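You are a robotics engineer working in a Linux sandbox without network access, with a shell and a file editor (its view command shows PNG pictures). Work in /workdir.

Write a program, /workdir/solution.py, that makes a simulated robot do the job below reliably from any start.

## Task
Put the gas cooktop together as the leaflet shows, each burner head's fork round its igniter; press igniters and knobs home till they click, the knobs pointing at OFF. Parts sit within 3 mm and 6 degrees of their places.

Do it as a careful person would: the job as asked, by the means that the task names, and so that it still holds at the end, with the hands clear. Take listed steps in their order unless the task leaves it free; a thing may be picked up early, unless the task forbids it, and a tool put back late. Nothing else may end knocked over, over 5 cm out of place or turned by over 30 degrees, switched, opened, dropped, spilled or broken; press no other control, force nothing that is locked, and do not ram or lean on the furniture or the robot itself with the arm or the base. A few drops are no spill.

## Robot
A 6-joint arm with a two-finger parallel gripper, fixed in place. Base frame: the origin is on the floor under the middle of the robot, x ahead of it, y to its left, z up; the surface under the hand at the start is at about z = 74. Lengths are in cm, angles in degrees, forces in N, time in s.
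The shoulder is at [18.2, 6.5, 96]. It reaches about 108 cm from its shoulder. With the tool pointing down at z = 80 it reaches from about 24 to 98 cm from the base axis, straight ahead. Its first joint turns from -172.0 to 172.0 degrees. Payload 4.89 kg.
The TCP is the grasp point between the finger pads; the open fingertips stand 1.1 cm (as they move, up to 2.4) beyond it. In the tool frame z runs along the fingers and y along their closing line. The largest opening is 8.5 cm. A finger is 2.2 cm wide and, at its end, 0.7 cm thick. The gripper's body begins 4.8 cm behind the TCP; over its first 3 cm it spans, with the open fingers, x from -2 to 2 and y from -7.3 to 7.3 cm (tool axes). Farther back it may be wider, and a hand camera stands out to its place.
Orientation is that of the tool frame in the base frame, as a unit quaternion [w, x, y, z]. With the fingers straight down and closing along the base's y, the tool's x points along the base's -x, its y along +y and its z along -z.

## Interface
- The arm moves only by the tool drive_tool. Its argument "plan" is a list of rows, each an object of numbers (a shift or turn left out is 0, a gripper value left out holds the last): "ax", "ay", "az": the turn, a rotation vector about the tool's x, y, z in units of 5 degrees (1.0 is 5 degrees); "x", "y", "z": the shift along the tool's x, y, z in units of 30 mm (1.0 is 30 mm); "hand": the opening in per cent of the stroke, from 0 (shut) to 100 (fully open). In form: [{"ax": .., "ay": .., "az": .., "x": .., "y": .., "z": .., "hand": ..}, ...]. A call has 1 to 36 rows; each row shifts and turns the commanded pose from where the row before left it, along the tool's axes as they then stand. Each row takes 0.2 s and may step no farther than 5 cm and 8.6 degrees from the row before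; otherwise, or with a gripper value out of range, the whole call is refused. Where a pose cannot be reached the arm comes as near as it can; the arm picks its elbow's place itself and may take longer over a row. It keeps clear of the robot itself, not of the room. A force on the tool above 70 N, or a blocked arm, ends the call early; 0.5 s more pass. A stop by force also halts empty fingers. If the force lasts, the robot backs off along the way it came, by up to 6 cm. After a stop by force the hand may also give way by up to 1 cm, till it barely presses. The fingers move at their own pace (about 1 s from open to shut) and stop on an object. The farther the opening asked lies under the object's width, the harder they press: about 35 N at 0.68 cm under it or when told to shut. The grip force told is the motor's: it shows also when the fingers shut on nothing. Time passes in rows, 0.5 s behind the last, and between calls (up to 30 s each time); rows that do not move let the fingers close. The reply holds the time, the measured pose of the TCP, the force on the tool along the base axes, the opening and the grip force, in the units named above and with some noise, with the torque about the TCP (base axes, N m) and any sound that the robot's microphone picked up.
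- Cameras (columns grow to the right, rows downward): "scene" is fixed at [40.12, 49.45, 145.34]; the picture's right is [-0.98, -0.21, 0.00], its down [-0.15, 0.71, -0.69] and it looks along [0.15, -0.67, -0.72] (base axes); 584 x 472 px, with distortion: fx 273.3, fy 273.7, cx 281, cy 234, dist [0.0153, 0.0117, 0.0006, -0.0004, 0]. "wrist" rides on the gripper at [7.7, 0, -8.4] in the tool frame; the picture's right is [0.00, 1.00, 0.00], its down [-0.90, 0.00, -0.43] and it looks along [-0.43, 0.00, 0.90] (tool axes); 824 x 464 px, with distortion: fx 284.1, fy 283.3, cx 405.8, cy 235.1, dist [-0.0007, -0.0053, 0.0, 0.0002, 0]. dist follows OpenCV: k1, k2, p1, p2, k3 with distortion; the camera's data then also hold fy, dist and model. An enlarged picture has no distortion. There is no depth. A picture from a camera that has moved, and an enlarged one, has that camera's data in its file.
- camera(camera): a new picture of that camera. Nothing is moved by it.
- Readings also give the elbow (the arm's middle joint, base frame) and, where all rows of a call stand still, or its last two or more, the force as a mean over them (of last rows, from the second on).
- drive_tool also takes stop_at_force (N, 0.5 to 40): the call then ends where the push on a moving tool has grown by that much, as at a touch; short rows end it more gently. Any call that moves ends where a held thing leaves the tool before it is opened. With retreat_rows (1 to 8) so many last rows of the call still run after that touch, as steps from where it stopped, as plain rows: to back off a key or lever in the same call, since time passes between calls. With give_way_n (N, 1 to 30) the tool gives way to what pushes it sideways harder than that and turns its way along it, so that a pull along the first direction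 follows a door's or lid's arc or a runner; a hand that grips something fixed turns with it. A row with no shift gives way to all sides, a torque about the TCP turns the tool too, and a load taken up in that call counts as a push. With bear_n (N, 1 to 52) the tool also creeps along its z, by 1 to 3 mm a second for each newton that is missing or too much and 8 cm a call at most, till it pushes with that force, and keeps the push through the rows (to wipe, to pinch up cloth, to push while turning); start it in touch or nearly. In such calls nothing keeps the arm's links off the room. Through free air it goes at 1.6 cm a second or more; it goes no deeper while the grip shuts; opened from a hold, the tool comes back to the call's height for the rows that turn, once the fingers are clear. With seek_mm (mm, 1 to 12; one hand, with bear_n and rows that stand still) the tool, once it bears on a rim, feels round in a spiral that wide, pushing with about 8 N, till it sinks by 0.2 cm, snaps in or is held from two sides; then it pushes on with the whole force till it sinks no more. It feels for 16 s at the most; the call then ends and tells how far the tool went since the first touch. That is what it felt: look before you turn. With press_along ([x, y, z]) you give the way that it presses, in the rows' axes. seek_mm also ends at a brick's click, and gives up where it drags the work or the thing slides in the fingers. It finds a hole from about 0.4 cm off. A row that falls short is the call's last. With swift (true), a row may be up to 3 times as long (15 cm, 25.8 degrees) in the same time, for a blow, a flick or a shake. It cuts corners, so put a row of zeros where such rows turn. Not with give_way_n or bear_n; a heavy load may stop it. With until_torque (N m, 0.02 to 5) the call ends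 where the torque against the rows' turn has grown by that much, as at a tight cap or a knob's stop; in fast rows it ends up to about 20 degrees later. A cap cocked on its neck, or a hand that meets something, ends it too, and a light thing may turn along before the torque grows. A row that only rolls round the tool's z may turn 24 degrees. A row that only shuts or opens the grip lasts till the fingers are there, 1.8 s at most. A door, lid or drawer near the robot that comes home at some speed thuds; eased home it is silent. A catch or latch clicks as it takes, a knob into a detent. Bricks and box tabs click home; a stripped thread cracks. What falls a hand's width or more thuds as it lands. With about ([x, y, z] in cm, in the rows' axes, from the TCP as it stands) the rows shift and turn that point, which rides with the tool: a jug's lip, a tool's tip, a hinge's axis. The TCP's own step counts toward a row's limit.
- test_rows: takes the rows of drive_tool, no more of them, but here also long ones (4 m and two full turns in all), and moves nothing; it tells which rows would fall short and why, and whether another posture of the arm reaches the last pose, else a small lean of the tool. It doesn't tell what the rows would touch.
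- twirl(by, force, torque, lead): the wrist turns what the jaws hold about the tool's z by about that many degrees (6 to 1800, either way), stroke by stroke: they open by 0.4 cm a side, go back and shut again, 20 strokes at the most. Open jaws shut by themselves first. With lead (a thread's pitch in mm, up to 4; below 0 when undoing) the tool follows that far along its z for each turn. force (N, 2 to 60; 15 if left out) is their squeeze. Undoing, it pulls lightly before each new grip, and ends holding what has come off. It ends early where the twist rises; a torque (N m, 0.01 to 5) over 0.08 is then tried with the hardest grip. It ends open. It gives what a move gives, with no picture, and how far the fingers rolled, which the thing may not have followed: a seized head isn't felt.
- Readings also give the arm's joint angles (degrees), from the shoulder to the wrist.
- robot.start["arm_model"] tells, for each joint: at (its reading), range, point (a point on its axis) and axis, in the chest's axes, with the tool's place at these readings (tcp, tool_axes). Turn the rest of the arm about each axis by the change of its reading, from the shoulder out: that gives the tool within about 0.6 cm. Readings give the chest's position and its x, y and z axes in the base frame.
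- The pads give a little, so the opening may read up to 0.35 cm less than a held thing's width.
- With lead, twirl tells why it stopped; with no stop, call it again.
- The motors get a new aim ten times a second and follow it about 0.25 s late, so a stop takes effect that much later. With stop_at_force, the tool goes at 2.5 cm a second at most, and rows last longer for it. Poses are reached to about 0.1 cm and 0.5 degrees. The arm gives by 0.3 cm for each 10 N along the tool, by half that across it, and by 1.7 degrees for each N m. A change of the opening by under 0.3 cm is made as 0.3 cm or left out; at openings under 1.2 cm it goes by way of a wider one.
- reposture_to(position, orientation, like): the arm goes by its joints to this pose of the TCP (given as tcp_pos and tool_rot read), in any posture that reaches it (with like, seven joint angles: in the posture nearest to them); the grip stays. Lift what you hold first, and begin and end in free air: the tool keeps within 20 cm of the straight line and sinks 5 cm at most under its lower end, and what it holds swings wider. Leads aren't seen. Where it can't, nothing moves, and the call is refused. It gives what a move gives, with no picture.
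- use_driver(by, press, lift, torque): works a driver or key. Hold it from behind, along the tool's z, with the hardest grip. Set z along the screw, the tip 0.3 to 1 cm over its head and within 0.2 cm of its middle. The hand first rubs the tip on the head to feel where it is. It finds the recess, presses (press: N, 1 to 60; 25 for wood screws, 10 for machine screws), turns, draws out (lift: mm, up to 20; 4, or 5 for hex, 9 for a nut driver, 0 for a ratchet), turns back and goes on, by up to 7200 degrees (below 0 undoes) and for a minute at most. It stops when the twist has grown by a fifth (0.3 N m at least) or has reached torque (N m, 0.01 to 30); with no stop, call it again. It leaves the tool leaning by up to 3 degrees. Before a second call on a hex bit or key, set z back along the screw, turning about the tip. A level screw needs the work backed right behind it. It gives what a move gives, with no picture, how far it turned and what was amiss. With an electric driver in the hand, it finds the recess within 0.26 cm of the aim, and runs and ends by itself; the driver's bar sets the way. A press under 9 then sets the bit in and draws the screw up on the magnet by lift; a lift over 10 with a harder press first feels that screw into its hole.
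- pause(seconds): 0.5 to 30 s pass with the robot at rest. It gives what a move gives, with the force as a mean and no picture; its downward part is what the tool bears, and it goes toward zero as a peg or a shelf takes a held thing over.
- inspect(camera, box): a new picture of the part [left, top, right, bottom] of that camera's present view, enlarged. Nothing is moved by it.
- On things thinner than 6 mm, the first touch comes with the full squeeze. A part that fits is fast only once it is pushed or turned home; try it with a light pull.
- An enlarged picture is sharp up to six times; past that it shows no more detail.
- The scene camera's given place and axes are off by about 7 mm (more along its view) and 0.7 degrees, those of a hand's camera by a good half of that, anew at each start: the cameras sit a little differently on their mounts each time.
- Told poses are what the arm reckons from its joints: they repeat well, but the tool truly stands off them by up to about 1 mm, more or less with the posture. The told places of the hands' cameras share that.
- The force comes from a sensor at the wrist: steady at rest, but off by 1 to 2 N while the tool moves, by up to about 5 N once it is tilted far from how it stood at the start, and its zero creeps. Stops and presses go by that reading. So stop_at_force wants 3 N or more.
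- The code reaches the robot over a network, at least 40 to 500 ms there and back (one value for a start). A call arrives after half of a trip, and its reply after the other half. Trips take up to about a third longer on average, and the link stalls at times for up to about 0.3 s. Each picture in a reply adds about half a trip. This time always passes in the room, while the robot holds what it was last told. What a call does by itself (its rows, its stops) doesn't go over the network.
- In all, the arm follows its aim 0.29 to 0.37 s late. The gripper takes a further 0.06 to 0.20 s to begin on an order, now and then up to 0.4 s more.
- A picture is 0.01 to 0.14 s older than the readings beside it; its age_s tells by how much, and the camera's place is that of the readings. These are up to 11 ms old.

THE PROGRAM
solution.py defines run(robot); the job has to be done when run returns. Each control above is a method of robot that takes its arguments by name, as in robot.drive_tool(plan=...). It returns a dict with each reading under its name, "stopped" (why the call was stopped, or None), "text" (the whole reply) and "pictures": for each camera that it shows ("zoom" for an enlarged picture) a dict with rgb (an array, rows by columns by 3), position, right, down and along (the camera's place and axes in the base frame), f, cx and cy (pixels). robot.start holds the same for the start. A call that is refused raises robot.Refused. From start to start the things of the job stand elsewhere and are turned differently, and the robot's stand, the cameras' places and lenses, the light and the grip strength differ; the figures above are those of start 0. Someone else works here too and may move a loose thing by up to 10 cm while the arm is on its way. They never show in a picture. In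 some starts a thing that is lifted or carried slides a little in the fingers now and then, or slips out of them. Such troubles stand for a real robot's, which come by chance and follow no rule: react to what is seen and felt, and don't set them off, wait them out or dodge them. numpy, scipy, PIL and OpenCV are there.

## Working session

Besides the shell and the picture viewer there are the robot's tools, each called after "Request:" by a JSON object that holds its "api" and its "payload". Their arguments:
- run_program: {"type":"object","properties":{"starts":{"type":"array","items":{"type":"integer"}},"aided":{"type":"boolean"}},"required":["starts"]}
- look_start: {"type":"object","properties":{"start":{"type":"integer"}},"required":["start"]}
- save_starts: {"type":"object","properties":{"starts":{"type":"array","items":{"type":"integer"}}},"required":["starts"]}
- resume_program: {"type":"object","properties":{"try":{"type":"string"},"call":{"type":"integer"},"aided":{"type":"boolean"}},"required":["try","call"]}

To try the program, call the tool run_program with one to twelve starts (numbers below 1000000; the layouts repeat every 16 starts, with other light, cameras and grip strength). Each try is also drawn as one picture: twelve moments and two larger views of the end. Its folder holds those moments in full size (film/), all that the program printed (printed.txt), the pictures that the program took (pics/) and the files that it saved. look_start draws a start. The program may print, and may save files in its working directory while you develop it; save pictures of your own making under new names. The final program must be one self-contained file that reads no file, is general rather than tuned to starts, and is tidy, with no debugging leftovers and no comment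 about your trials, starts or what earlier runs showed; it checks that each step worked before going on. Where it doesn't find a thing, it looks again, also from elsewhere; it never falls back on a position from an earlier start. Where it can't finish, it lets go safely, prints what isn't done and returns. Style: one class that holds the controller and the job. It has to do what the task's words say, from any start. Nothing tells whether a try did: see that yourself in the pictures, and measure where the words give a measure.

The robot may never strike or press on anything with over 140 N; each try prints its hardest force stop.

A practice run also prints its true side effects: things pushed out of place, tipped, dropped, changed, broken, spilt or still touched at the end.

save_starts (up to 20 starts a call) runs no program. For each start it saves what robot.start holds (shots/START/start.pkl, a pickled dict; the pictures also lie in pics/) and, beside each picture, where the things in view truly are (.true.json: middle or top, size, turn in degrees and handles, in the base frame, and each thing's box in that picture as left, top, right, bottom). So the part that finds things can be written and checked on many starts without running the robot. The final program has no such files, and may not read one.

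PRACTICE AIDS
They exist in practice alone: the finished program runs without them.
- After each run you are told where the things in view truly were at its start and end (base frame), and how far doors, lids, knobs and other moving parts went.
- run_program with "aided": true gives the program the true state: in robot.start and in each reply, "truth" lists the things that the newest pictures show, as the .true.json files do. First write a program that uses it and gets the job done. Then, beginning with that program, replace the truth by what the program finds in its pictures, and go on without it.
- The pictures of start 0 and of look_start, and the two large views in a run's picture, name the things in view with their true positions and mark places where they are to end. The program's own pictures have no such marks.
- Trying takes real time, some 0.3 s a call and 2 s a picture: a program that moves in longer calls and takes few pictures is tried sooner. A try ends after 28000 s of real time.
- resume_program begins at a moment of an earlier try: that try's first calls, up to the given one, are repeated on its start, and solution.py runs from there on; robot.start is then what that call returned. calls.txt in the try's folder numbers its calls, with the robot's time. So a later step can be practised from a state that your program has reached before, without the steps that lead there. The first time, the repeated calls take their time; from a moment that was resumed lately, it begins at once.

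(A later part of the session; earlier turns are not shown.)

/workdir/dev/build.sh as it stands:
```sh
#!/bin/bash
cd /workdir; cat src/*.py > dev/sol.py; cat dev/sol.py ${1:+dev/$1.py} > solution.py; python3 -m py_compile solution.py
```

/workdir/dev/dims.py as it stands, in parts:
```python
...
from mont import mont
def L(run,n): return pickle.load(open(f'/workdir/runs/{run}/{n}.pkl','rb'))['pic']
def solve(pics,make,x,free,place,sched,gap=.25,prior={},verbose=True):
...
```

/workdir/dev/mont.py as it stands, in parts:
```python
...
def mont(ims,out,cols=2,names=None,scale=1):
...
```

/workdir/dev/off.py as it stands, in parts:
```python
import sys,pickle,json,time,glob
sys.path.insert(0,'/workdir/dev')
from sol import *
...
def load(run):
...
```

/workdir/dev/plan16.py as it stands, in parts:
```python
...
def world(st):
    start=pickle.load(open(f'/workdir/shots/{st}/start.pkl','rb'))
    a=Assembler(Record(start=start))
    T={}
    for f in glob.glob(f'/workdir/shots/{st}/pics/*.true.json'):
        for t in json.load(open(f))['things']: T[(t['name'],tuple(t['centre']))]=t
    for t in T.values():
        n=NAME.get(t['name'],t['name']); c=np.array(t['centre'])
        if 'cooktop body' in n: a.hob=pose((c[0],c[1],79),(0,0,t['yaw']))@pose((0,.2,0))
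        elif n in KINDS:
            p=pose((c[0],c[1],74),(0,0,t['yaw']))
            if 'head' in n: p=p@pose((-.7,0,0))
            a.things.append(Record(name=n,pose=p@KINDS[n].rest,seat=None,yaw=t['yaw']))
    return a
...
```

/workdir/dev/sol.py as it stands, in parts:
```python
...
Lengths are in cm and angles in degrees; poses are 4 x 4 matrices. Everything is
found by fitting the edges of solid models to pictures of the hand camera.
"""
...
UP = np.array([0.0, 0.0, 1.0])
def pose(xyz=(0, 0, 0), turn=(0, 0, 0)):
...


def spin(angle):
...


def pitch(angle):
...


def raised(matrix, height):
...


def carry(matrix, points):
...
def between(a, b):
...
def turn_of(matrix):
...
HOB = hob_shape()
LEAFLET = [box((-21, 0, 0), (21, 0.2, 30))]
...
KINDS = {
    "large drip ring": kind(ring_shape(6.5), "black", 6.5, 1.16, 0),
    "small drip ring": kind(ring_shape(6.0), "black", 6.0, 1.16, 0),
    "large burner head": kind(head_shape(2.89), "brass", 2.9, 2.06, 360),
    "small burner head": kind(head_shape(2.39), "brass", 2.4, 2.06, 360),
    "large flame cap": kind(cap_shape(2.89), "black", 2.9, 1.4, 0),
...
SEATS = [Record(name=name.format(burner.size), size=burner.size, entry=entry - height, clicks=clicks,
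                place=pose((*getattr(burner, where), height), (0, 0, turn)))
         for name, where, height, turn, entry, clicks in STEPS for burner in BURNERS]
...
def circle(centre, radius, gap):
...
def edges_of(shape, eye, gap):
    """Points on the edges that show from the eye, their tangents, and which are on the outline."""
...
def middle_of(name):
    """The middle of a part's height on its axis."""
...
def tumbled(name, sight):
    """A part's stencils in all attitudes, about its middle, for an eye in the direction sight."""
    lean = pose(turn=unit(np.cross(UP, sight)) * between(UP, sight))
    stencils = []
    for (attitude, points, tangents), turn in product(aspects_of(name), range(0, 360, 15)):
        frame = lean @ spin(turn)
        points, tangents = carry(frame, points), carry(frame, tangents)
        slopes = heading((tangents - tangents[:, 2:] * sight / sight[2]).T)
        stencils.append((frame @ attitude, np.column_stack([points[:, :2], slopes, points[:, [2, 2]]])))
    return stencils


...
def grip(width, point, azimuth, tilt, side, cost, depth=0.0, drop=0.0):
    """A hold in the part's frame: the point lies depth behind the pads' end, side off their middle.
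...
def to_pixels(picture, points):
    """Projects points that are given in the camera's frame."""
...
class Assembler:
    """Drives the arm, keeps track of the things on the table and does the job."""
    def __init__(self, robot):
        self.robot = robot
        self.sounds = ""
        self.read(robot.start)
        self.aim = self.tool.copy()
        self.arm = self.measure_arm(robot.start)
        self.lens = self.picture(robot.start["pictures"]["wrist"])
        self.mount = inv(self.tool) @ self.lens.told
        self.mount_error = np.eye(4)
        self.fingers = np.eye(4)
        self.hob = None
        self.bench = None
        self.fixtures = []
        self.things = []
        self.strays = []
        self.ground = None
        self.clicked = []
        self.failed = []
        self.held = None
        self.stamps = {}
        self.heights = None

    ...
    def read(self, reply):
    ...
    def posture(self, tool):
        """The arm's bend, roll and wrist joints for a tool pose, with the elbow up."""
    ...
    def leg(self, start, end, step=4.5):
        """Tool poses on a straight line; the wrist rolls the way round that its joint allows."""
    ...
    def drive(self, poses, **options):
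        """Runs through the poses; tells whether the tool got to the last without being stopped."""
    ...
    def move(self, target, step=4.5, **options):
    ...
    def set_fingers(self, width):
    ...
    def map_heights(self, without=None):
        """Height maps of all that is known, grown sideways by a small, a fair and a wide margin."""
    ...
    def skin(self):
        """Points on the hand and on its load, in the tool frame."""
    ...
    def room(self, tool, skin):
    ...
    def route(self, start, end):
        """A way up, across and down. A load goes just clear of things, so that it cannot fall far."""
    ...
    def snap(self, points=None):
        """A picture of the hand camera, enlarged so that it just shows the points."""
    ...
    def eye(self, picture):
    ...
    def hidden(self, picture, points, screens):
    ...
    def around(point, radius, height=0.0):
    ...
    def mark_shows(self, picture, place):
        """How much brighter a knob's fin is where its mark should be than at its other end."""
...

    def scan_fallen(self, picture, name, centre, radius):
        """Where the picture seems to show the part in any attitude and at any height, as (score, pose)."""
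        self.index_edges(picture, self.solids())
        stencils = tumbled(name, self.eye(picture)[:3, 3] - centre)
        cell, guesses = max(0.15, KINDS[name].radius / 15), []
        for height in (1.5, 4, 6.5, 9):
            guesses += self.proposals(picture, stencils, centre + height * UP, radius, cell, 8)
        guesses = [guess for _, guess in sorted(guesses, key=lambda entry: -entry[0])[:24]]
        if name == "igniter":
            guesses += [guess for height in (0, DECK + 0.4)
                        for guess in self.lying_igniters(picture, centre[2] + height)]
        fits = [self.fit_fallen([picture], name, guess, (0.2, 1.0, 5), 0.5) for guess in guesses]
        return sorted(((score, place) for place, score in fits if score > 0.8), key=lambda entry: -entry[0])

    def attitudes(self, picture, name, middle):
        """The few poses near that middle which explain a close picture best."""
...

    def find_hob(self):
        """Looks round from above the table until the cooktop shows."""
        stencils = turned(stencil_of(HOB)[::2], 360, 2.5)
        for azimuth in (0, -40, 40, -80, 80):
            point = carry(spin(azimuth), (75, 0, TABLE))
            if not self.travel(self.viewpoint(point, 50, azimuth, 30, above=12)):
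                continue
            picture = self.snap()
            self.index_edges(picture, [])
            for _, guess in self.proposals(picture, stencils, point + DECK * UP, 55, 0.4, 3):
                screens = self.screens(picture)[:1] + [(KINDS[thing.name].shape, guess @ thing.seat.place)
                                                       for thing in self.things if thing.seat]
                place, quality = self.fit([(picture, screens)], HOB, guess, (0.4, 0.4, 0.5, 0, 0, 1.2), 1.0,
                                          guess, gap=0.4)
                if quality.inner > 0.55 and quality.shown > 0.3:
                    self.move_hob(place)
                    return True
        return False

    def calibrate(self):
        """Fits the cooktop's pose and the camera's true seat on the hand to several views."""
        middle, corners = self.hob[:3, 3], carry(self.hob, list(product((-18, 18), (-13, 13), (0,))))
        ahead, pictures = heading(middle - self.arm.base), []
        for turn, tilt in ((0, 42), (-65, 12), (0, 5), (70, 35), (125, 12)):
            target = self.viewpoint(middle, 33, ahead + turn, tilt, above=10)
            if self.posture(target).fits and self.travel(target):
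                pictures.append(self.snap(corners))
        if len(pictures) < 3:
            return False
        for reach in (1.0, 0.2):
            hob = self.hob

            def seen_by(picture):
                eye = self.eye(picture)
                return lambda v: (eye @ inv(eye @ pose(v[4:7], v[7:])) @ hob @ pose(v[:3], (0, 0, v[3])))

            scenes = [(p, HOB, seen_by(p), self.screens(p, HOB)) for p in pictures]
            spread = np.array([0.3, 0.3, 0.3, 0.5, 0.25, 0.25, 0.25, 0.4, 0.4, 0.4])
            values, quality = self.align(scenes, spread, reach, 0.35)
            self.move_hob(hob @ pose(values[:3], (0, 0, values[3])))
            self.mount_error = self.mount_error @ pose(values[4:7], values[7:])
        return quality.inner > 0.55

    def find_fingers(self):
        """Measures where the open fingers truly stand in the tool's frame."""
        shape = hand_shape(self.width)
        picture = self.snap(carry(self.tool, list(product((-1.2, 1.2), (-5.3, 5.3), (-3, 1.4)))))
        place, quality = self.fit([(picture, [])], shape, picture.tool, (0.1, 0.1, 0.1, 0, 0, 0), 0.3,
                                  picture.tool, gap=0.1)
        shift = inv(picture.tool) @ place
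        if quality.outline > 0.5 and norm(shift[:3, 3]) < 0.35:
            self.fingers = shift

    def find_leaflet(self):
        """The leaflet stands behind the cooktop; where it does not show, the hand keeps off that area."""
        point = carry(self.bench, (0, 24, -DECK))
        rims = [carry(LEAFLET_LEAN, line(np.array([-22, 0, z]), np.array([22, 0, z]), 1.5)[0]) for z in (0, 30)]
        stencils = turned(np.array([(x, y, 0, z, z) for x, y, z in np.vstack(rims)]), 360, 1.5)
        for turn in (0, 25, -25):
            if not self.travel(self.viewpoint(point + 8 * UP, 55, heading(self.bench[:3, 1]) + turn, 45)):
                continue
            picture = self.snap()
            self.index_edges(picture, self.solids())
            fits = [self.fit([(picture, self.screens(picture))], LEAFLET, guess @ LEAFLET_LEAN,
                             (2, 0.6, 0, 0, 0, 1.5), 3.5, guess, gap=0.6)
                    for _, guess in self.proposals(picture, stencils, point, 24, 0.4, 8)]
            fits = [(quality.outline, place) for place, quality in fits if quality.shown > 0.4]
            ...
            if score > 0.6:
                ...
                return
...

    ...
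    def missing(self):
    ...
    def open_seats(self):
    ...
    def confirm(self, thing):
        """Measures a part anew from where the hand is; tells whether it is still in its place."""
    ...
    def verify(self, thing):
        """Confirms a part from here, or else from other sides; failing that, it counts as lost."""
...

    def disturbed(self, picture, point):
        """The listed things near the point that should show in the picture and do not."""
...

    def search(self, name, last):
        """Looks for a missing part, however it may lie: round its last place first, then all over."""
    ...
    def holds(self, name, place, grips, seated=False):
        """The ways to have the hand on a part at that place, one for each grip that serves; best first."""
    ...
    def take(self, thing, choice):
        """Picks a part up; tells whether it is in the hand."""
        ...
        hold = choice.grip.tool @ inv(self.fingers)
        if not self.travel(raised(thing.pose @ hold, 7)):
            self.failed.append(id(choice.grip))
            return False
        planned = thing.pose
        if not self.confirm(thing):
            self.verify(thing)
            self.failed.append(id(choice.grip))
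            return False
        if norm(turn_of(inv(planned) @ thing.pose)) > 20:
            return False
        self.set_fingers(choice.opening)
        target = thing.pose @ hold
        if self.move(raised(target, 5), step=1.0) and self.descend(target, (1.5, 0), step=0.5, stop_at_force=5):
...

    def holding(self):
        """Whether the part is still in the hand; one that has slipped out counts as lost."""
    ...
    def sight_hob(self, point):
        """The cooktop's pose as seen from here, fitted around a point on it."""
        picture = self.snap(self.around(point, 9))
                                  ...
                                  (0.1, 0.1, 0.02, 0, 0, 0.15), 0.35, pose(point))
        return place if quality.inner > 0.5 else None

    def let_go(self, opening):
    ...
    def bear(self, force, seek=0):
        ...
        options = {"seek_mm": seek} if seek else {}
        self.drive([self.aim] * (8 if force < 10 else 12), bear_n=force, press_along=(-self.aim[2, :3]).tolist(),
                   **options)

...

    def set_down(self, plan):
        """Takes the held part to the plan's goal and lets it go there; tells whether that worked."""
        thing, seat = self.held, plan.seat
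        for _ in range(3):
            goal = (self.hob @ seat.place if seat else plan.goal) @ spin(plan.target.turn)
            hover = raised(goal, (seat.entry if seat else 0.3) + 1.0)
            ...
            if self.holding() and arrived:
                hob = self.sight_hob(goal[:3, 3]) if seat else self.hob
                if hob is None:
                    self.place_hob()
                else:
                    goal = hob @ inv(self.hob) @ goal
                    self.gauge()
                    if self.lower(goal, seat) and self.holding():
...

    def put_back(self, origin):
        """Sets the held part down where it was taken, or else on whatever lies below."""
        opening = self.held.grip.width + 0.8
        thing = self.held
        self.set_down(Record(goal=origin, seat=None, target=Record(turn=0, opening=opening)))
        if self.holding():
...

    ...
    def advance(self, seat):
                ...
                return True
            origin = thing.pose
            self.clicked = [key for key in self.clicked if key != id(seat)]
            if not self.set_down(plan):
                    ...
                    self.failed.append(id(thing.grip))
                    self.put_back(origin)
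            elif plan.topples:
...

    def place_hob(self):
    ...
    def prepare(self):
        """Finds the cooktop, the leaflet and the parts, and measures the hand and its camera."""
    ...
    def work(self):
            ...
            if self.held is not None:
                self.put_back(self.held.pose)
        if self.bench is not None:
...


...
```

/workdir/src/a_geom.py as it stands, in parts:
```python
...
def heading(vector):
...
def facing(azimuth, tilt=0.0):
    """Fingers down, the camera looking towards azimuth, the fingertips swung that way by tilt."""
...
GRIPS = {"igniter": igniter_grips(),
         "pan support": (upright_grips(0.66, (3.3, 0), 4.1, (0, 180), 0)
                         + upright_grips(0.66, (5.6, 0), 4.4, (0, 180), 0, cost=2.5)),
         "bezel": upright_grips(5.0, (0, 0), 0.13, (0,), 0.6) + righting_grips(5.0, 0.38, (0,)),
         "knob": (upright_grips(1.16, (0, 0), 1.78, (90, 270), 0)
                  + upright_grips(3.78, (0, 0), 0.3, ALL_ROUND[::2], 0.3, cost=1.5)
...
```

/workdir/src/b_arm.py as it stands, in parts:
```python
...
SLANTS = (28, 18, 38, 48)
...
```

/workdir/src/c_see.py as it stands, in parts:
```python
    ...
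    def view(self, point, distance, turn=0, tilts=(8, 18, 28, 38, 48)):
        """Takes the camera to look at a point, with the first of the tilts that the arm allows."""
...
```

```bash
cd /workdir && python3 - <<'P'
s=open('src/d_job.py').read()
def rep(a,b):
    global s
    assert s.count(a)==1,(a,s.count(a))
    s=s.replace(a,b)
rep('''        if not self.travel(raised(thing.pose @ hold, 7)):
            self.failed.append(id(choice.grip))
            return False
        planned = thing.pose
        if not self.confirm(thing):
            self.verify(thing)
            self.failed.append(id(choice.grip))
            return False
        if norm(turn_of(inv(planned) @ thing.pose)) > 20:
            return False
        self.set_fingers(choice.opening)
''','''        hover = raised(thing.pose @ hold, 7)
        if not self.travel(hover):
            self.failed.append(id(choice.grip))
            return False
        if not self.verify(thing) or norm(turn_of(inv(hover) @ thing.pose @ hold)) > 20:
            return False
        if norm((self.tool - hover)[:3, 3]) > 1 and not self.travel(hover):
            return False
        self.set_fingers(choice.opening)
''')
rep('''        for _ in range(3):
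            goal = (self.hob @ seat.place''','''        for attempt in range(3):
            goal = (self.hob @ seat.place''')
rep('''                hob = self.sight_hob(goal[:3, 3]) if seat else self.hob
                if hob is None:
                    self.place_hob()
                else:
                    goal = hob @ inv(self.hob) @ goal
''','''                shift = self.sight_hob(goal[:3, 3]) if seat else np.eye(4)
                if shift is None and attempt == 0:
                    self.place_hob()
                else:
                    goal = goal if shift is None else shift @ goal
''')
rep('''        """The cooktop's pose as seen from here, fitted around a point on it."""''','''        """How far the cooktop seems shifted from here, near a point on it; None if it is not there."""''')
rep("        return place if quality.inner > 0.5 else None","        return place @ inv(self.hob) if quality.inner > 0.5 else None")
rep('''    def put_back(self, origin):''','''    def put_back(self):''')
rep('''        opening = self.held.grip.width + 0.8
        thing = self.held
        self.set_down(Record(goal=origin,''','''        thing, opening = self.held, self.held.grip.width + 0.8
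        self.set_down(Record(goal=thing.pose,''')
rep("            origin = thing.pose\n","")
rep("self.put_back(origin)","self.put_back()")
rep("self.put_back(self.held.pose)","self.put_back()")
open('src/d_job.py','w').write(s)
P
cat > dev/hook_dbg.py <<'P'


import time as _t, pickle as _pk, builtins as _b, traceback as _tb
np.set_printoptions(precision=2,suppress=True,linewidth=170,legacy='1.25')
_log=open('log.txt','w')
def _p(*a): _b.print(*a,file=_log,flush=True)
def _ps(m): return '(%.2f %.2f %.2f|%.1f %.1f %.1f)'%(*m[:3,3],*turn_of(m))
def _pt(m): return '(%.1f %.1f %.2f tilt %.0f)'%(*m[:3,3],between(m[:3,2],UP))
class _Rob:
    def __init__(s,r): s._r=r; s.n=0; s.start=r.start; s.Refused=r.Refused
    def __getattr__(s,k):
        f=getattr(s._r,k)
        def g(**kw):
            s.n+=1; o=f(**kw); s.last=o
            if k not in('camera','inspect'):
                opt=' '.join('%s=%s'%(a[:4],b) for a,b in kw.items() if a not in('plan','press_along'))
                st=(o.get('stopped') or '').split(';')[0].replace('the force on the tool changed by as much as was asked','touch').replace('stopped in ','')
                if st or o.get('heard') or 'bear_n' in kw: _p('   #%d'%s.n,opt,'stop:',st,'F',o['force'],'w',o['width'],'z',o['tcp_pos'][2],o.get('heard',''))
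            return o
        return g
class Dev(Assembler):
    quiet=False
    def picture(self,data):
        p=Assembler.picture(data); p.rgb=data['rgb']; p.n=getattr(self.robot,'n',0); return p
    def dump(self,tag,**k):
        cl=lambda p:{a:b for a,b in vars(p).items() if a not in('tone','edges','layers')}
        k={a:([cl(q) for q in b] if a=='pictures' else b) for a,b in k.items()}
        _pk.dump(dict(k,things=[dict(name=t.name,pose=t.pose,flat=t.flat,seat=next((i for i,x in enumerate(SEATS) if x is t.seat),None)) for t in self.things if t is not self.held],hob=self.hob,bench=self.bench,fixtures=[p for _,p in self.fixtures],me=self.mount_error,fingers=self.fingers),open('%s%03d.pkl'%(tag,self.robot.n),'wb'))
    def fit(self,views,shape,guess,spread,reach,frame,gap=0.15):
        place,q=super().fit(views,shape,guess,spread,reach,frame,gap)
        if not self.quiet:
            name=next((n for n,m in KINDS.items() if m.shape is shape),'hob' if shape is HOB else '?')
            picture,screens=views[-1]
            _p('   fit#%d %s d=%s o%.2f i%.2f s%.2f'%(picture.n,name,_ps(inv(guess)@place),q.outline,q.inner,q.shown),'mark %.2f'%self.mark_shows(picture,place) if name=='knob' else '')
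            im=np.ascontiguousarray(picture.rgb).copy(); seen=inv(self.eye(picture))@place
            pts=edges_of(shape,inv(seen)[:3,3],gap)[0]; pts=pts[~self.hidden(picture,carry(place,pts),screens)]
            for u,v in to_pixels(picture,carry(seen,pts)):
                if 0<=u<im.shape[1] and 0<=v<im.shape[0]: cv2.circle(im,(int(round(u)),int(round(v))),1,(255,0,255),-1)
            cv2.imwrite('fit%03d.jpg'%picture.n,im[...,::-1])
            if q.outline+q.inner<1.5 and name!='?': self.dump('weak',pictures=[p for p,_ in views],name=name,guess=guess,place=place,spread=spread,reach=reach,frame=frame)
        return place,q
def _wrap(name,fmt=None,quiet=False,pre=None):
    f=getattr(Dev,name)
    def g(self,*a,**k):
        if pre: pre(self,*a,**k)
        old=self.quiet; self.quiet=old or quiet; t=_t.process_time()
        r=f(self,*a,**k); self.quiet=old; t=_t.process_time()-t
        if fmt:
            m=fmt(self,r,*a,**k)
            if m is not None: _p('#%d %s %s'%(self.robot.n,name,m),'[%.0fs]'%t if t>3 else '')
        return r
    setattr(Dev,name,g)
_rel=lambda s,m:_ps(inv(s.hob)@m)
_rt=lambda s,m:_pt(inv(s.hob)@m)
_wrap('scan',lambda s,r,*a:[(round(x[0],2),x[1]) for x in r],True)
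_wrap('scan_fallen',lambda s,r,p,n,*a:(n,[(round(x[0],2),_rt(s,x[1])) for x in r[:4]]),True,lambda s,p,n,c,r:s.dump('hunt',pictures=[p],name=n,centre=c,radius=r))
_wrap('attitudes',lambda s,r,*a:[_rt(s,x) for x in r],True,lambda s,p,n,m:s.dump('att',pictures=[p],name=n,middle=m))
_wrap('examine',lambda s,r,*a:r and (_rt(s,s.things[-1].pose),'flat' if s.things[-1].flat else '','SEATED' if s.things[-1].seat else ''))
_wrap('disturbed',lambda s,r,*a:[t.name for t in r] or None,True)
_wrap('find_hob',lambda s,r:r,True); _wrap('find_leaflet',lambda s,r:[_ps(inv(s.bench)@p) for _,p in s.fixtures],True)
_wrap('calibrate',lambda s,r:(r,_ps(s.hob),_ps(s.mount_error))); _wrap('find_fingers',lambda s,r:_ps(s.fingers))
_wrap('survey',lambda s,r:'missing %s'%s.missing())
_wrap('search',lambda s,r,n,l:'%s missing %s'%(n,s.missing()))
_wrap('lose',lambda s,r,t:'LOST %s at %s'%(t.name,_rt(s,t.pose)))
_wrap('plan',lambda s,r,t,seat:'%s at %s cost %.1f '%(t.name,_rt(s,t.pose),r.cost)+('' if r.cost==np.inf else 'w%.1f tilt %.0f->%.0f open %.1f %s'%(r.source.grip.width,between((t.pose@spin(r.source.turn)@r.source.grip.tool)[:3,2],-UP),between((r.goal@spin(r.target.turn)@r.source.grip.tool)[:3,2],-UP),r.source.opening,'seat' if r.seat else 'STAGE '+_rt(s,r.goal))),pre=lambda s,t,seat:s.dump('plan',thing=[i for i,x in enumerate(s.things) if x is t][0],seat=[i for i,x in enumerate(SEATS) if x is seat][0]))
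_wrap('take',lambda s,r,*a:(r,'w',s.width))
_wrap('gauge',lambda s,r:None if r else 'GAUGE FAILED')
_wrap('lower',lambda s,r,g,seat:(r,_ps(inv(g)@s.tool@s.held.in_hand) if s.held else '','Fz',s.force[2]))
_wrap('set_down',lambda s,r,*a:None if r else r)
_wrap('put_back',lambda s,r:'')
_wrap('verify',lambda s,r,t:None if r else r)
_wrap('travel',lambda s,r,t:None if r else r)
_wrap('review',lambda s,r:r)
_wrap('advance',lambda s,r,seat:'==== %s %s %s open %d t=%.0f cpu=%.0f'%(seat.size,seat.name,r,len(s.open_seats()),s.reply['t'],_t.process_time()))
def _go(a):
    try: a.work()
    except Exception: _p(_tb.format_exc()); _b.print(_tb.format_exc()[-600:])
    finally:
        if a.hob is not None and a.held is None: a.snap(a.around(a.hob[:3,3],19))
def run(robot): _go(Dev(_Rob(robot)))
P
cat dev/hook_dbg.py > dev/hook_drop.py; cat >> dev/hook_drop.py <<'P'
# practice only: lets parts fall on purpose to exercise the recovery
class Drop(Dev):
    drops={}
    def travel(self,target):
        if self.held is not None and self.drops.get(len(self.open_seats()),0)<1 and self.rng.random()<0.8:
            self.drops[len(self.open_seats())]=1
            self.map_heights(); way=self.route(self.aim,target)
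            if way:
                way=way[:2+int(self.rng.random()*(len(way)-3))]; poses=[self.aim]
                for tool in way: poses+=self.leg(poses[-1],tool,2.5)
                if not self.drive(poses[1:]): return False
                if KINDS[self.held.name].radius<5:
                    t=raised(self.aim,2+2*self.rng.random())@pitch(self.rng.uniform(-45,45))
                    if self.posture(t).fits and self.room(t,self.skin())>0: self.move(t)
                _p('#%d INJECT DROP'%self.robot.n,self.held.name,_rt(self,self.tool@self.held.in_hand))
                self.set_fingers(self.held.grip.width+1.2); self.reply['stopped']='left the tool'
                return False
        return super().travel(target)
def run(robot):
    a=Drop(_Rob(robot)); a.rng=np.random.default_rng(int(abs(robot.start['tcp_pos'][0])*1000)); _go(a)
P
cat > dev/lg.sh <<'P'
#!/bin/bash
# usage: lg.sh RUN [from-call] [to] [all]; compact log (good fits hidden unless 4th arg)
python3 - "$@" <<'Q'
import sys,re
t=open('/workdir/runs/'+sys.argv[1]+'/log.txt').read()
lo=int(sys.argv[2]) if len(sys.argv)>2 else 0; hi=int(sys.argv[3]) if len(sys.argv)>3 else 1e9
n=0
for l in t.split('\n'):
    m=re.search(r'#(\d+)',l)
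    if m: n=int(m.group(1))
    if not lo<=n<=hi: continue
    if len(sys.argv)<5:
        m=re.search(r'fit#.* o([\d.]+) i([\d.]+)',l)
        if m and float(m[1])+float(m[2])>1.55: continue
        if re.search(r'take \(True|bear=|touch F|scan \[',l): continue
    print(l[:230].replace('large','L').replace('small','S'))
Q
P
dev/build.sh hook_dbg; cat > dev/st.py <<'P'
# offline state loader
import sys,pickle,glob,time,json
sys.path.insert(0,'/workdir/dev')
from sol import *
from mont import mont
np.set_printoptions(precision=2,suppress=True,linewidth=150,legacy='1.25')
def state(f):
    d=pickle.load(open(f,'rb')); st=int(f.split('start')[1].split('/')[0].split('_')[0])
    sf=f.rsplit('/',1)[0]+'/start.pkl'
    import os
    a=Assembler(Record(start=pickle.load(open(sf if os.path.exists(sf) else f'/workdir/shots/{st%16}/start.pkl','rb'))))
    a.hob=d['hob']; a.bench=d['bench']; a.mount_error=d['me']; a.fingers=d['fingers']; a.fixtures=[(LEAFLET,p) for p in d['fixtures']]
    a.things=[Record(name=t['name'],pose=t['pose'],flat=t['flat'],seat=None if t['seat'] is None else SEATS[t['seat']]) for t in d['things']]
    a.ground=d.get('ground'); 
    ps=[Record(**p) for p in d.get('pictures',[])]
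    for p in ps: p.tone=cv2.GaussianBlur(np.log(np.asarray(p.rgb,np.float32)+25),(0,0),0.7)
    a.map_heights()
    return a,d,ps
def pt(a,m): m=inv(a.hob)@m; return '(%.1f %.1f %.2f tilt %.0f)'%(*m[:3,3],between(m[:3,2],UP))
def draw(a,p,im,shape,place,col=(255,0,255),gap=0.1):
    seen=inv(a.eye(p))@place
    pts=edges_of(shape,inv(seen)[:3,3],gap)[0]
    for u,v in to_pixels(p,carry(seen,pts)):
        if 0<=u<im.shape[1]-1 and 0<=v<im.shape[0]-1: im[int(round(v)),int(round(u))]=col
P
sed -i "s/me=self.mount_error,fingers=self.fingers),open/me=self.mount_error,fingers=self.fingers,ground=self.ground),open/; s/^def _go(a):/def _go(a):\n    _pk.dump(dict(a.robot.start),open('start.pkl','wb'))/" dev/hook_dbg.py dev/hook_drop.py
cat > dev/t6.py <<'P'
from st import *
d=pickle.load(open(sys.argv[1],'rb'))
a=Assembler(Record(start=d['start'])); a.hob=d['hob']; a.bench=d['bench']; a.mount_error=d['me']; a.fingers=d['fingers']; a.fixtures=[(LEAFLET,d['leaflet'])]
a.things=[Record(name=n,pose=p,seat=s,flat=True) for n,p,s in d['things']]; a.map_heights()
ims=[]
for q in d['pics'][:2]:
    p=Record(**q); p.tone=cv2.GaussianBlur(np.log(np.asarray(p.rgb,np.float32)+25),(0,0),0.7)
    c=d['at'][:3,3].copy(); c[2]=74; t=time.process_time()
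    r=a.scan_fallen(p,d['name'],c,24); print(d['name'],[(round(s,2),pt(a,m)) for s,m in r[:6]],round(time.process_time()-t,1))
    im=p.rgb.copy()
    if r:
        t=time.process_time(); at=a.attitudes(p,d['name'],carry(r[0][1],middle_of(d['name']))); print('  att',[pt(a,m) for m in at],round(time.process_time()-t,1))
        draw(a,p,im,KINDS[d['name']].shape,r[0][1])
    ims.append(im)
mont(ims,'/workdir/v/a.png',2)
P
cd dev; for f in 056 281 370; do python3 t6.py ../runs/014_start0/drop$f.pkl; done
```

```text
large drip ring [(1.46, '(-39.6 -17.2 -5.36 tilt 10)'), (1.19, '(-39.0 -17.1 -3.06 tilt 14)'), (0.97, '(-40.4 -6.6 -2.71 tilt 74)'), (0.97, '(-40.3 -6.7 -2.27 tilt 74)'), (0.87, '(-38.1 -17.4 0.11 tilt 43)'), (0.81, '(-37.3 -17.8 1.82 tilt 42)')] 2.1
  att ['(-39.8 -17.0 -6.33 tilt 23)', '(-39.6 -17.1 -5.48 tilt 9)', '(-39.6 -17.1 -5.97 tilt 20)', '(-39.5 -17.1 -5.18 tilt 5)'] 3.9
large drip ring [(1.52, '(-39.5 -17.1 -4.76 tilt 8)'), (1.21, '(-39.1 -17.1 -3.89 tilt 13)')] 1.9
  att ['(-39.5 -17.1 -4.97 tilt 1)', '(-39.3 -17.0 -5.24 tilt 26)', '(-39.4 -17.2 -5.43 tilt 17)', '(-39.6 -17.1 -5.32 tilt 10)'] 3.9
bezel [(2.0, '(-14.8 0.5 2.02 tilt 93)'), (1.96, '(-14.8 -0.8 2.38 tilt 93)'), (1.91, '(-14.9 -1.4 3.74 tilt 93)'), (1.86, '(-24.7 -15.9 -5.48 tilt 5)'), (1.85, '(-14.9 1.5 4.39 tilt 93)'), (1.65, '(-24.5 -16.0 -4.55 tilt 7)')] 2.6
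  att ['(-15.5 -1.3 2.43 tilt 86)', '(-14.8 -1.1 2.68 tilt 94)', '(-14.5 -0.9 1.77 tilt 90)', '(-15.1 -1.7 2.79 tilt 75)', '(-16.3 -1.6 2.81 tilt 99)'] 1.2
bezel [(1.62, '(-24.8 -16.0 -5.34 tilt 3)'), (1.51, '(-24.7 -16.0 -3.97 tilt 174)'), (1.48, '(-17.8 -7.6 -1.45 tilt 90)'), (1.47, '(-17.8 -3.0 -0.50 tilt 90)'), (1.31, '(-17.8 -3.1 1.41 tilt 90)'), (1.26, '(-17.8 2.2 -0.69 tilt 90)')] 2.7
  att ['(-25.0 -16.0 -5.61 tilt 18)', '(-24.8 -16.0 -5.48 tilt 3)', '(-24.7 -16.0 -4.61 tilt 169)'] 3.0
knob [(1.89, '(9.0 -14.8 -5.20 tilt 5)'), (1.87, '(9.0 -14.8 -4.64 tilt 5)'), (1.65, '(14.0 1.3 -0.35 tilt 79)'), (1.62, '(9.1 -15.0 -2.64 tilt 4)'), (1.46, '(8.8 -11.0 -3.03 tilt 97)'), (1.45, '(16.6 -0.4 2.83 tilt 98)')] 12.6
  att ['(9.1 -14.9 -3.34 tilt 167)', '(9.0 -14.7 -6.14 tilt 3)', '(9.1 -14.3 -6.63 tilt 10)', '(9.1 -15.0 -2.71 tilt 172)', '(9.1 -15.0 -2.75 tilt 172)'] 3.5
knob [(1.98, '(9.0 -14.8 -4.66 tilt 2)'), (1.86, '(9.0 -14.8 -4.95 tilt 1)'), (1.32, '(9.1 -15.0 -2.68 tilt 8)'), (1.32, '(13.1 -2.4 5.49 tilt 85)'), (1.27, '(8.7 -11.2 -3.64 tilt 93)'), (1.2, '(9.3 -11.4 -2.13 tilt 94)')] 12.6
  att ['(9.0 -14.8 -5.01 tilt 2)', '(9.1 -14.8 -2.85 tilt 171)', '(9.1 -14.8 -2.88 tilt 170)', '(9.1 -14.8 -2.88 tilt 169)', '(9.1 -14.8 -2.87 tilt 169)'] 3.7
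```

```bash
cd /workdir && cat dev/hook_dbg.py > dev/hook_pile.py; cat >> dev/hook_pile.py <<'P'
# practice only: scatters the parts, then photographs them (aided) as test data for the search
NAME={'white igniter':'igniter','gas knob':'knob','chrome bezel':'bezel','igniter holder':'holder'}
def run(robot):
    a=Dev(_Rob(robot)); _pk.dump(dict(robot.start),open('start.pkl','wb')); rng=np.random.default_rng(int(abs(robot.start['tcp_pos'][0])*1000))
    a.prepare(); done=[]
    order=[t for t in a.things if t.name in GRIPS]; order.sort(key=lambda t:KINDS[t.name].radius); order=order[:10]+[order[10+rng.integers(2)],order[12+rng.integers(2)]]
    spots=[(-12,-2,0),(0,-6,0),(12,-2,0),(0,6,0),(-8,4,0),(9,5,0),(-12,-15,-5),(12,-15,-5),(20,-4,-5),(-20,-4,-5)]; rng.shuffle(spots); spots+=[(18,6,0),(-18,6,0)]
    for t,sp in zip(order,spots):
        if not any(x is t for x in a.things): continue
        a.map_heights(t); src=[s for s in a.holds(t.name,t.pose,[g for g in GRIPS[t.name] if not g.righting])]
        if not src: continue
        big=KINDS[t.name].radius>5
        src=[s for s in src if between((t.pose@spin(s.turn)@s.grip.tool)[:3,2],-UP)>25 and not big] or src
        if not a.take(t,src[0]): continue
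        P=carry(a.bench,np.array(sp,float)+(0,0,6+2*big)); out=heading(P-a.arm.base); sg=-np.sign(src[0].grip.tilt or 1)
        for k in range(30):
            tool=facing(out+rng.uniform(-70,70),0 if big else sg*rng.uniform(20,50)); tool[:3,3]=P+0.15*k*UP-tool[:3,:3]@t.in_hand[:3,3]
            a.map_heights()
            if a.posture(tool).fits and a.room(tool,a.skin())>0.5 and a.travel(tool): break
        if a.holding(): a.let_go(8); a.things=[x for x in a.things if x is not t]
        done.append(t.name)
    seen={}
    for pt in [(0,0),(0,-19),(-25,-5),(25,-5)]:
        P=carry(a.bench,(*pt,-5)); a.view(P,40); p=a.snap(a.around(P,19)); tr=a.robot.last['truth']
        tr=tr['things'] if isinstance(tr,dict) else tr
        a.dump('wide',pictures=[p],centre=P,truth=tr)
        for x in tr: seen[(x['name'],tuple(np.round(x['centre'])))]=x
    for x in seen.values():
        n=NAME.get(x['name'],x['name']); c=np.array(x['centre'])
        if n not in done or any(t.name==n and norm(t.pose[:2,3]-c[:2])<1.5 for t in a.things): continue
        _p(n,carry(inv(a.hob),c),x['tilt'],x['foot_top_z'])
        P=c+(*rng.uniform(-6,6,2),0); P[2]=74
        if not a.view(P,40): continue
        w=a.snap(a.around(P,19)); r=KINDS[n].radius*(1.4 if n=='pan support' else 1.1)
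        p1=a.snap(a.around(c-UP*(r*.6+1.5),r+1.5,1.2*r+3))
        side=np.cross(c-a.arm.base,c-a.eye(p1)[:3,3])[2]
        if not a.view(c,32,np.copysign(60,-side),SLANTS): continue
        p2=a.snap(a.around(c-UP*(r*.6+2.5),r+2.5,1.2*r+5))
        a.dump('case',pictures=[w,p1,p2],name=n,centre=P,truth=x)
P
dev/build.sh hook_pile
```

```text
(no output)
```

Request:
{"api": "run_program", "payload": {"starts": [2,3], "aided": true}}

```text
start 2: the program ran to its end; ended at 497 s after 242 calls; force stops 0; side effects: none; picture: runs/016_start2/film.png
truly, at the start (base frame, cm): two-burner cooktop body middle [70.0, -35.9, 77.6], turned -135.0 degrees; large drip ring middle [85.9, -1.3, 74.6], turned -33.0 degrees; large burner head middle [102.5, -27.4, 75.0], turned -7.0 degrees; large flame cap middle [91.4, -22.6, 74.7], turned 142.0 degrees; pan support middle [109.5, -13.8, 76.7], turned 133.0 degrees; chrome bezel middle [81.6, -15.8, 74.4], turned -131.0 degrees; small drip ring middle [31.5, -56.6, 74.6], turned 118.0 degrees; small burner head middle [61.6, -61.3, 75.0], turned 117.0 degrees; small flame cap middle [52.1, -51.0, 74.7], turned -49.0 degrees; pan support middle [54.1, -74.4, 76.7], turned -148.0 degrees; chrome bezel middle [44.3, -36.3, 74.4], turned 175.0 degrees; gas knob middle [72.4, -7.6, 75.5], turned -68.0 degrees; white igniter middle [49.3, -31.2, 74.6], turned 141.0 degrees; gas knob middle [42.8, -49.8, 75.5], turned 36.0 degrees; white igniter middle [51.8, -24.0, 74.6], turned -100.0 degrees; igniter holder middle [57.8, -23.7, 74.8], turned -135.0 degrees
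truly, at the end (base frame, cm): two-burner cooktop body middle [70.0, -35.9, 77.6], turned -135.0 degrees; large drip ring middle [85.9, -1.3, 74.6], turned -33.0 degrees; large burner head middle [80.6, -16.5, 75.0], turned 31.0 degrees; large flame cap middle [57.3, -27.7, 75.9], turned -17.0 degrees; pan support middle [109.5, -13.8, 76.7], turned 133.0 degrees; chrome bezel middle [55.4, -49.7, 74.4], turned -122.0 degrees; small drip ring middle [57.1, -52.8, 77.4], turned 164.0 degrees; small burner head middle [49.9, -31.2, 75.0], turned 162.0 degrees; small flame cap middle [67.5, -50.0, 80.2], turned -84.0 degrees; pan support middle [88.3, -29.0, 79.1], turned -165.0 degrees; chrome bezel middle [57.6, -42.5, 79.7], turned -133.0 degrees; gas knob middle [68.7, -16.6, 75.5], turned -122.0 degrees; white igniter middle [76.3, -24.0, 79.6], turned -157.0 degrees; gas knob middle [78.4, -32.8, 81.3], turned 111.0 degrees; white igniter middle [78.1, -38.3, 79.6], turned 116.0 degrees; igniter holder middle [57.7, -23.7, 74.8], turned -135.0 degrees

start 3: the program ran to its end; ended at 454 s after 243 calls; force stops 0; side effects: none; picture: runs/016_start3/film.png
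truly, at the start (base frame, cm): two-burner cooktop body middle [69.9, -31.4, 77.6], turned -134.0 degrees; large drip ring middle [96.6, 14.5, 74.6], turned -166.0 degrees; large burner head middle [88.8, -15.3, 75.0], turned -148.0 degrees; large flame cap middle [81.0, 7.1, 74.7], turned 144.0 degrees; pan support middle [101.8, -7.8, 76.7], turned -50.0 degrees; chrome bezel middle [66.7, -6.7, 74.4], turned -157.0 degrees; small drip ring middle [23.1, -47.7, 74.6], turned -102.0 degrees; small burner head middle [47.0, -40.6, 75.0], turned 109.0 degrees; small flame cap middle [41.7, -51.7, 74.7], turned -76.0 degrees; pan support middle [52.2, -64.5, 76.7], turned 24.0 degrees; chrome bezel middle [41.7, -30.1, 74.4], turned -116.0 degrees; gas knob middle [82.4, -7.4, 75.5], turned -119.0 degrees; white igniter middle [60.2, -16.1, 74.6], turned 163.0 degrees; gas knob middle [32.4, -39.1, 75.5], turned 54.0 degrees; white igniter middle [52.6, -20.4, 74.6], turned -27.0 degrees; igniter holder middle [54.2, -13.1, 74.8], turned -135.0 degrees
truly, at the end (base frame, cm): two-burner cooktop body middle [69.9, -31.4, 77.6], turned -134.0 degrees; large drip ring middle [96.6, 14.5, 74.6], turned -166.0 degrees; large burner head middle [82.4, -32.7, 80.0], turned 96.0 degrees; large flame cap middle [77.3, -19.7, 80.1], turned 171.0 degrees; pan support middle [101.8, -7.8, 76.7], turned -50.0 degrees; chrome bezel middle [70.1, -24.6, 79.4], turned -173.0 degrees; small drip ring middle [58.4, -50.0, 77.3], turned -124.0 degrees; small burner head middle [82.4, -16.2, 75.0], turned 129.0 degrees; small flame cap middle [61.0, -37.4, 79.7], turned 3.0 degrees; pan support middle [87.4, -25.5, 79.8], turned 23.0 degrees; chrome bezel middle [67.0, -12.0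, 76.3], turned -51.0 degrees; gas knob middle [66.7, -10.0, 75.5], turned -23.0 degrees; white igniter middle [67.1, -40.7, 80.4], turned 120.0 degrees; gas knob middle [65.4, -27.4, 80.5], turned 75.0 degrees; white igniter middle [50.7, -39.8, 74.6], turned 171.0 degrees; igniter holder middle [54.1, -12.9, 74.8], turned -138.0 degrees
```

```bash
cd /workdir && for r in 016_start2 016_start3; do dev/lg.sh $r | grep -v "take\|#.*fit#" | cut -c1-170; done; cd dev; python3 - <<'P'
from st import *
ims=[];names=[]
for f in sorted(glob.glob('/workdir/runs/016_start*/case*.pkl')):
    d=pickle.load(open(f,'rb')); ims.append(np.ascontiguousarray(d['pictures'][2]['rgb'][::-1,::-1][:,180:644])); names.append(f[-13:-4].replace('/case',' ')+' '+d['name'][:12]+' %d'%d['truth']['tilt'])
mont(ims,'/workdir/v/a.png',6,names,.55)
P
```

```text
#3 find_hob True 
#5 find_leaflet ['(-2.46 27.42 -5.00|-28.0 -1.1 4.5)'] 
#15 calibrate (True, '(69.99 -36.05 79.02|-0.0 -0.0 -135.1)', '(-0.23 0.04 -0.22|0.1 -0.1 -0.1)') 
#16 find_fingers (0.10 0.00 -0.04|-0.0 -0.0 0.0) 
   fit#23 S flame cap d=(0.04 0.02 0.04|0.0 0.0 0.0) o0.81 i0.52 s1.00 
   fit#26 S drip ring d=(0.13 0.08 0.01|0.0 0.0 0.0) o0.51 i0.39 s0.93 
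   fit#29 S burner head d=(-0.13 -0.03 0.02|0.0 0.0 -3.9) o0.65 i0.55 s1.00 
   fit#30 S flame cap d=(0.03 0.02 0.02|0.0 0.0 0.0) o0.98 i0.38 s1.00 
#41 survey missing [] [24s]
L burner head [-21.32  -6.34  -4.02] 0 [74.0, 76.1]
L flame cap [  3.08 -14.87  -3.12] 39 [73.0, 78.8]
bezel [19.97 -0.64 -4.62] 0 [74.0, 74.8]
S drip ring [20.95  2.75 -1.62] 30 [72.8, 82.1]
S burner head [ 10.79 -17.62  -4.02] 0 [74.0, 76.1]
S flame cap [11.61  8.12  1.18] 20 [78.6, 81.8]
pan support [-17.94   7.95   0.08] 21 [74.0, 84.3]
bezel [13.32 -4.18  0.68] 8 [78.9, 80.5]
knob [-12.83 -14.68  -3.52] 0 [74.0, 77.0]
igniter [-12.98  -4.07   0.58] 90 [79.0, 80.2]
knob [-8.25  3.64  2.28] 0 [79.8, 82.8]
igniter [-4.15  7.32  0.58] 90 [78.8, 80.4]

#3 find_hob True 
#5 find_leaflet ['(-8.91 18.16 -5.00|-28.0 1.5 -6.1)'] 
#15 calibrate (True, '(70.06 -31.54 79.08|-0.0 -0.0 -133.9)', '(0.02 0.43 0.52|-0.3 -0.0 -0.0)') 
#16 find_fingers (-0.08 -0.02 -0.07|0.0 0.0 0.0) 
   fit#21 S flame cap d=(0.04 0.03 0.04|0.0 0.0 0.0) o0.79 i0.53 s1.00 
   fit#23 S flame cap d=(0.04 0.04 0.02|0.0 0.0 0.0) o0.98 i0.39 s1.00 
   fit#26 S flame cap d=(0.32 -0.11 0.00|0.0 0.0 0.0) o0.57 i0.22 s1.00 
   fit#26 bezel d=(0.11 0.29 0.01|0.0 0.0 0.0) o0.46 i0.29 s1.00 
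   fit#29 S burner head d=(-0.03 0.03 0.02|0.0 0.0 -1.6) o0.75 i0.48 s1.00 
   fit#32 S drip ring d=(-0.02 -0.05 0.02|0.0 0.0 0.0) o0.53 i0.39 s1.00 
   fit#37 knob d=(0.02 0.16 -0.00|0.0 0.0 6.8) o0.55 i0.45 s1.00 mark -0.01
   fit#37 bezel d=(0.02 -0.09 -0.00|0.0 0.0 0.0) o0.41 i0.41 s1.00 
#41 survey missing [] [23s]
   #115  stop: row 19: the held thing left the tool F [-1.3, -1.0, 0.0] w 1.31 z 86.27 
#115 travel False 
#119 lose LOST bezel at (0.7 5.2 6.46 tilt 58) 
L burner head [-7.72  9.7   0.92] 0 [79.0, 81.1]
L flame cap [-13.55  -2.99   1.02] 10 [78.8, 81.3]
bezel [-5.03 -4.78  0.32] 0 [79.0, 79.8]
S drip ring [21.39  4.4  -1.78] 29 [73.4, 81.2]
S burner head [-19.61  -1.75  -4.08] 0 [74.0, 76.1]
S flame cap [10.51 -2.46  0.62] 1 [79.0, 80.5]
pan support [-16.38   8.31   0.72] 27 [73.9, 85.6]
bezel [-11.96 -15.75  -2.78] 54 [73.9, 78.7]
knob [-13.19 -17.36  -3.58] 0 [74.0, 77.0]
igniter [8.65 4.22 1.32] 90 [79.6, 81.1]
knob [ 0.25 -6.23  1.42] 0 [79.0, 82.0]
igniter [19.38 -8.22 -4.48] 90 [73.8, 75.4]
```

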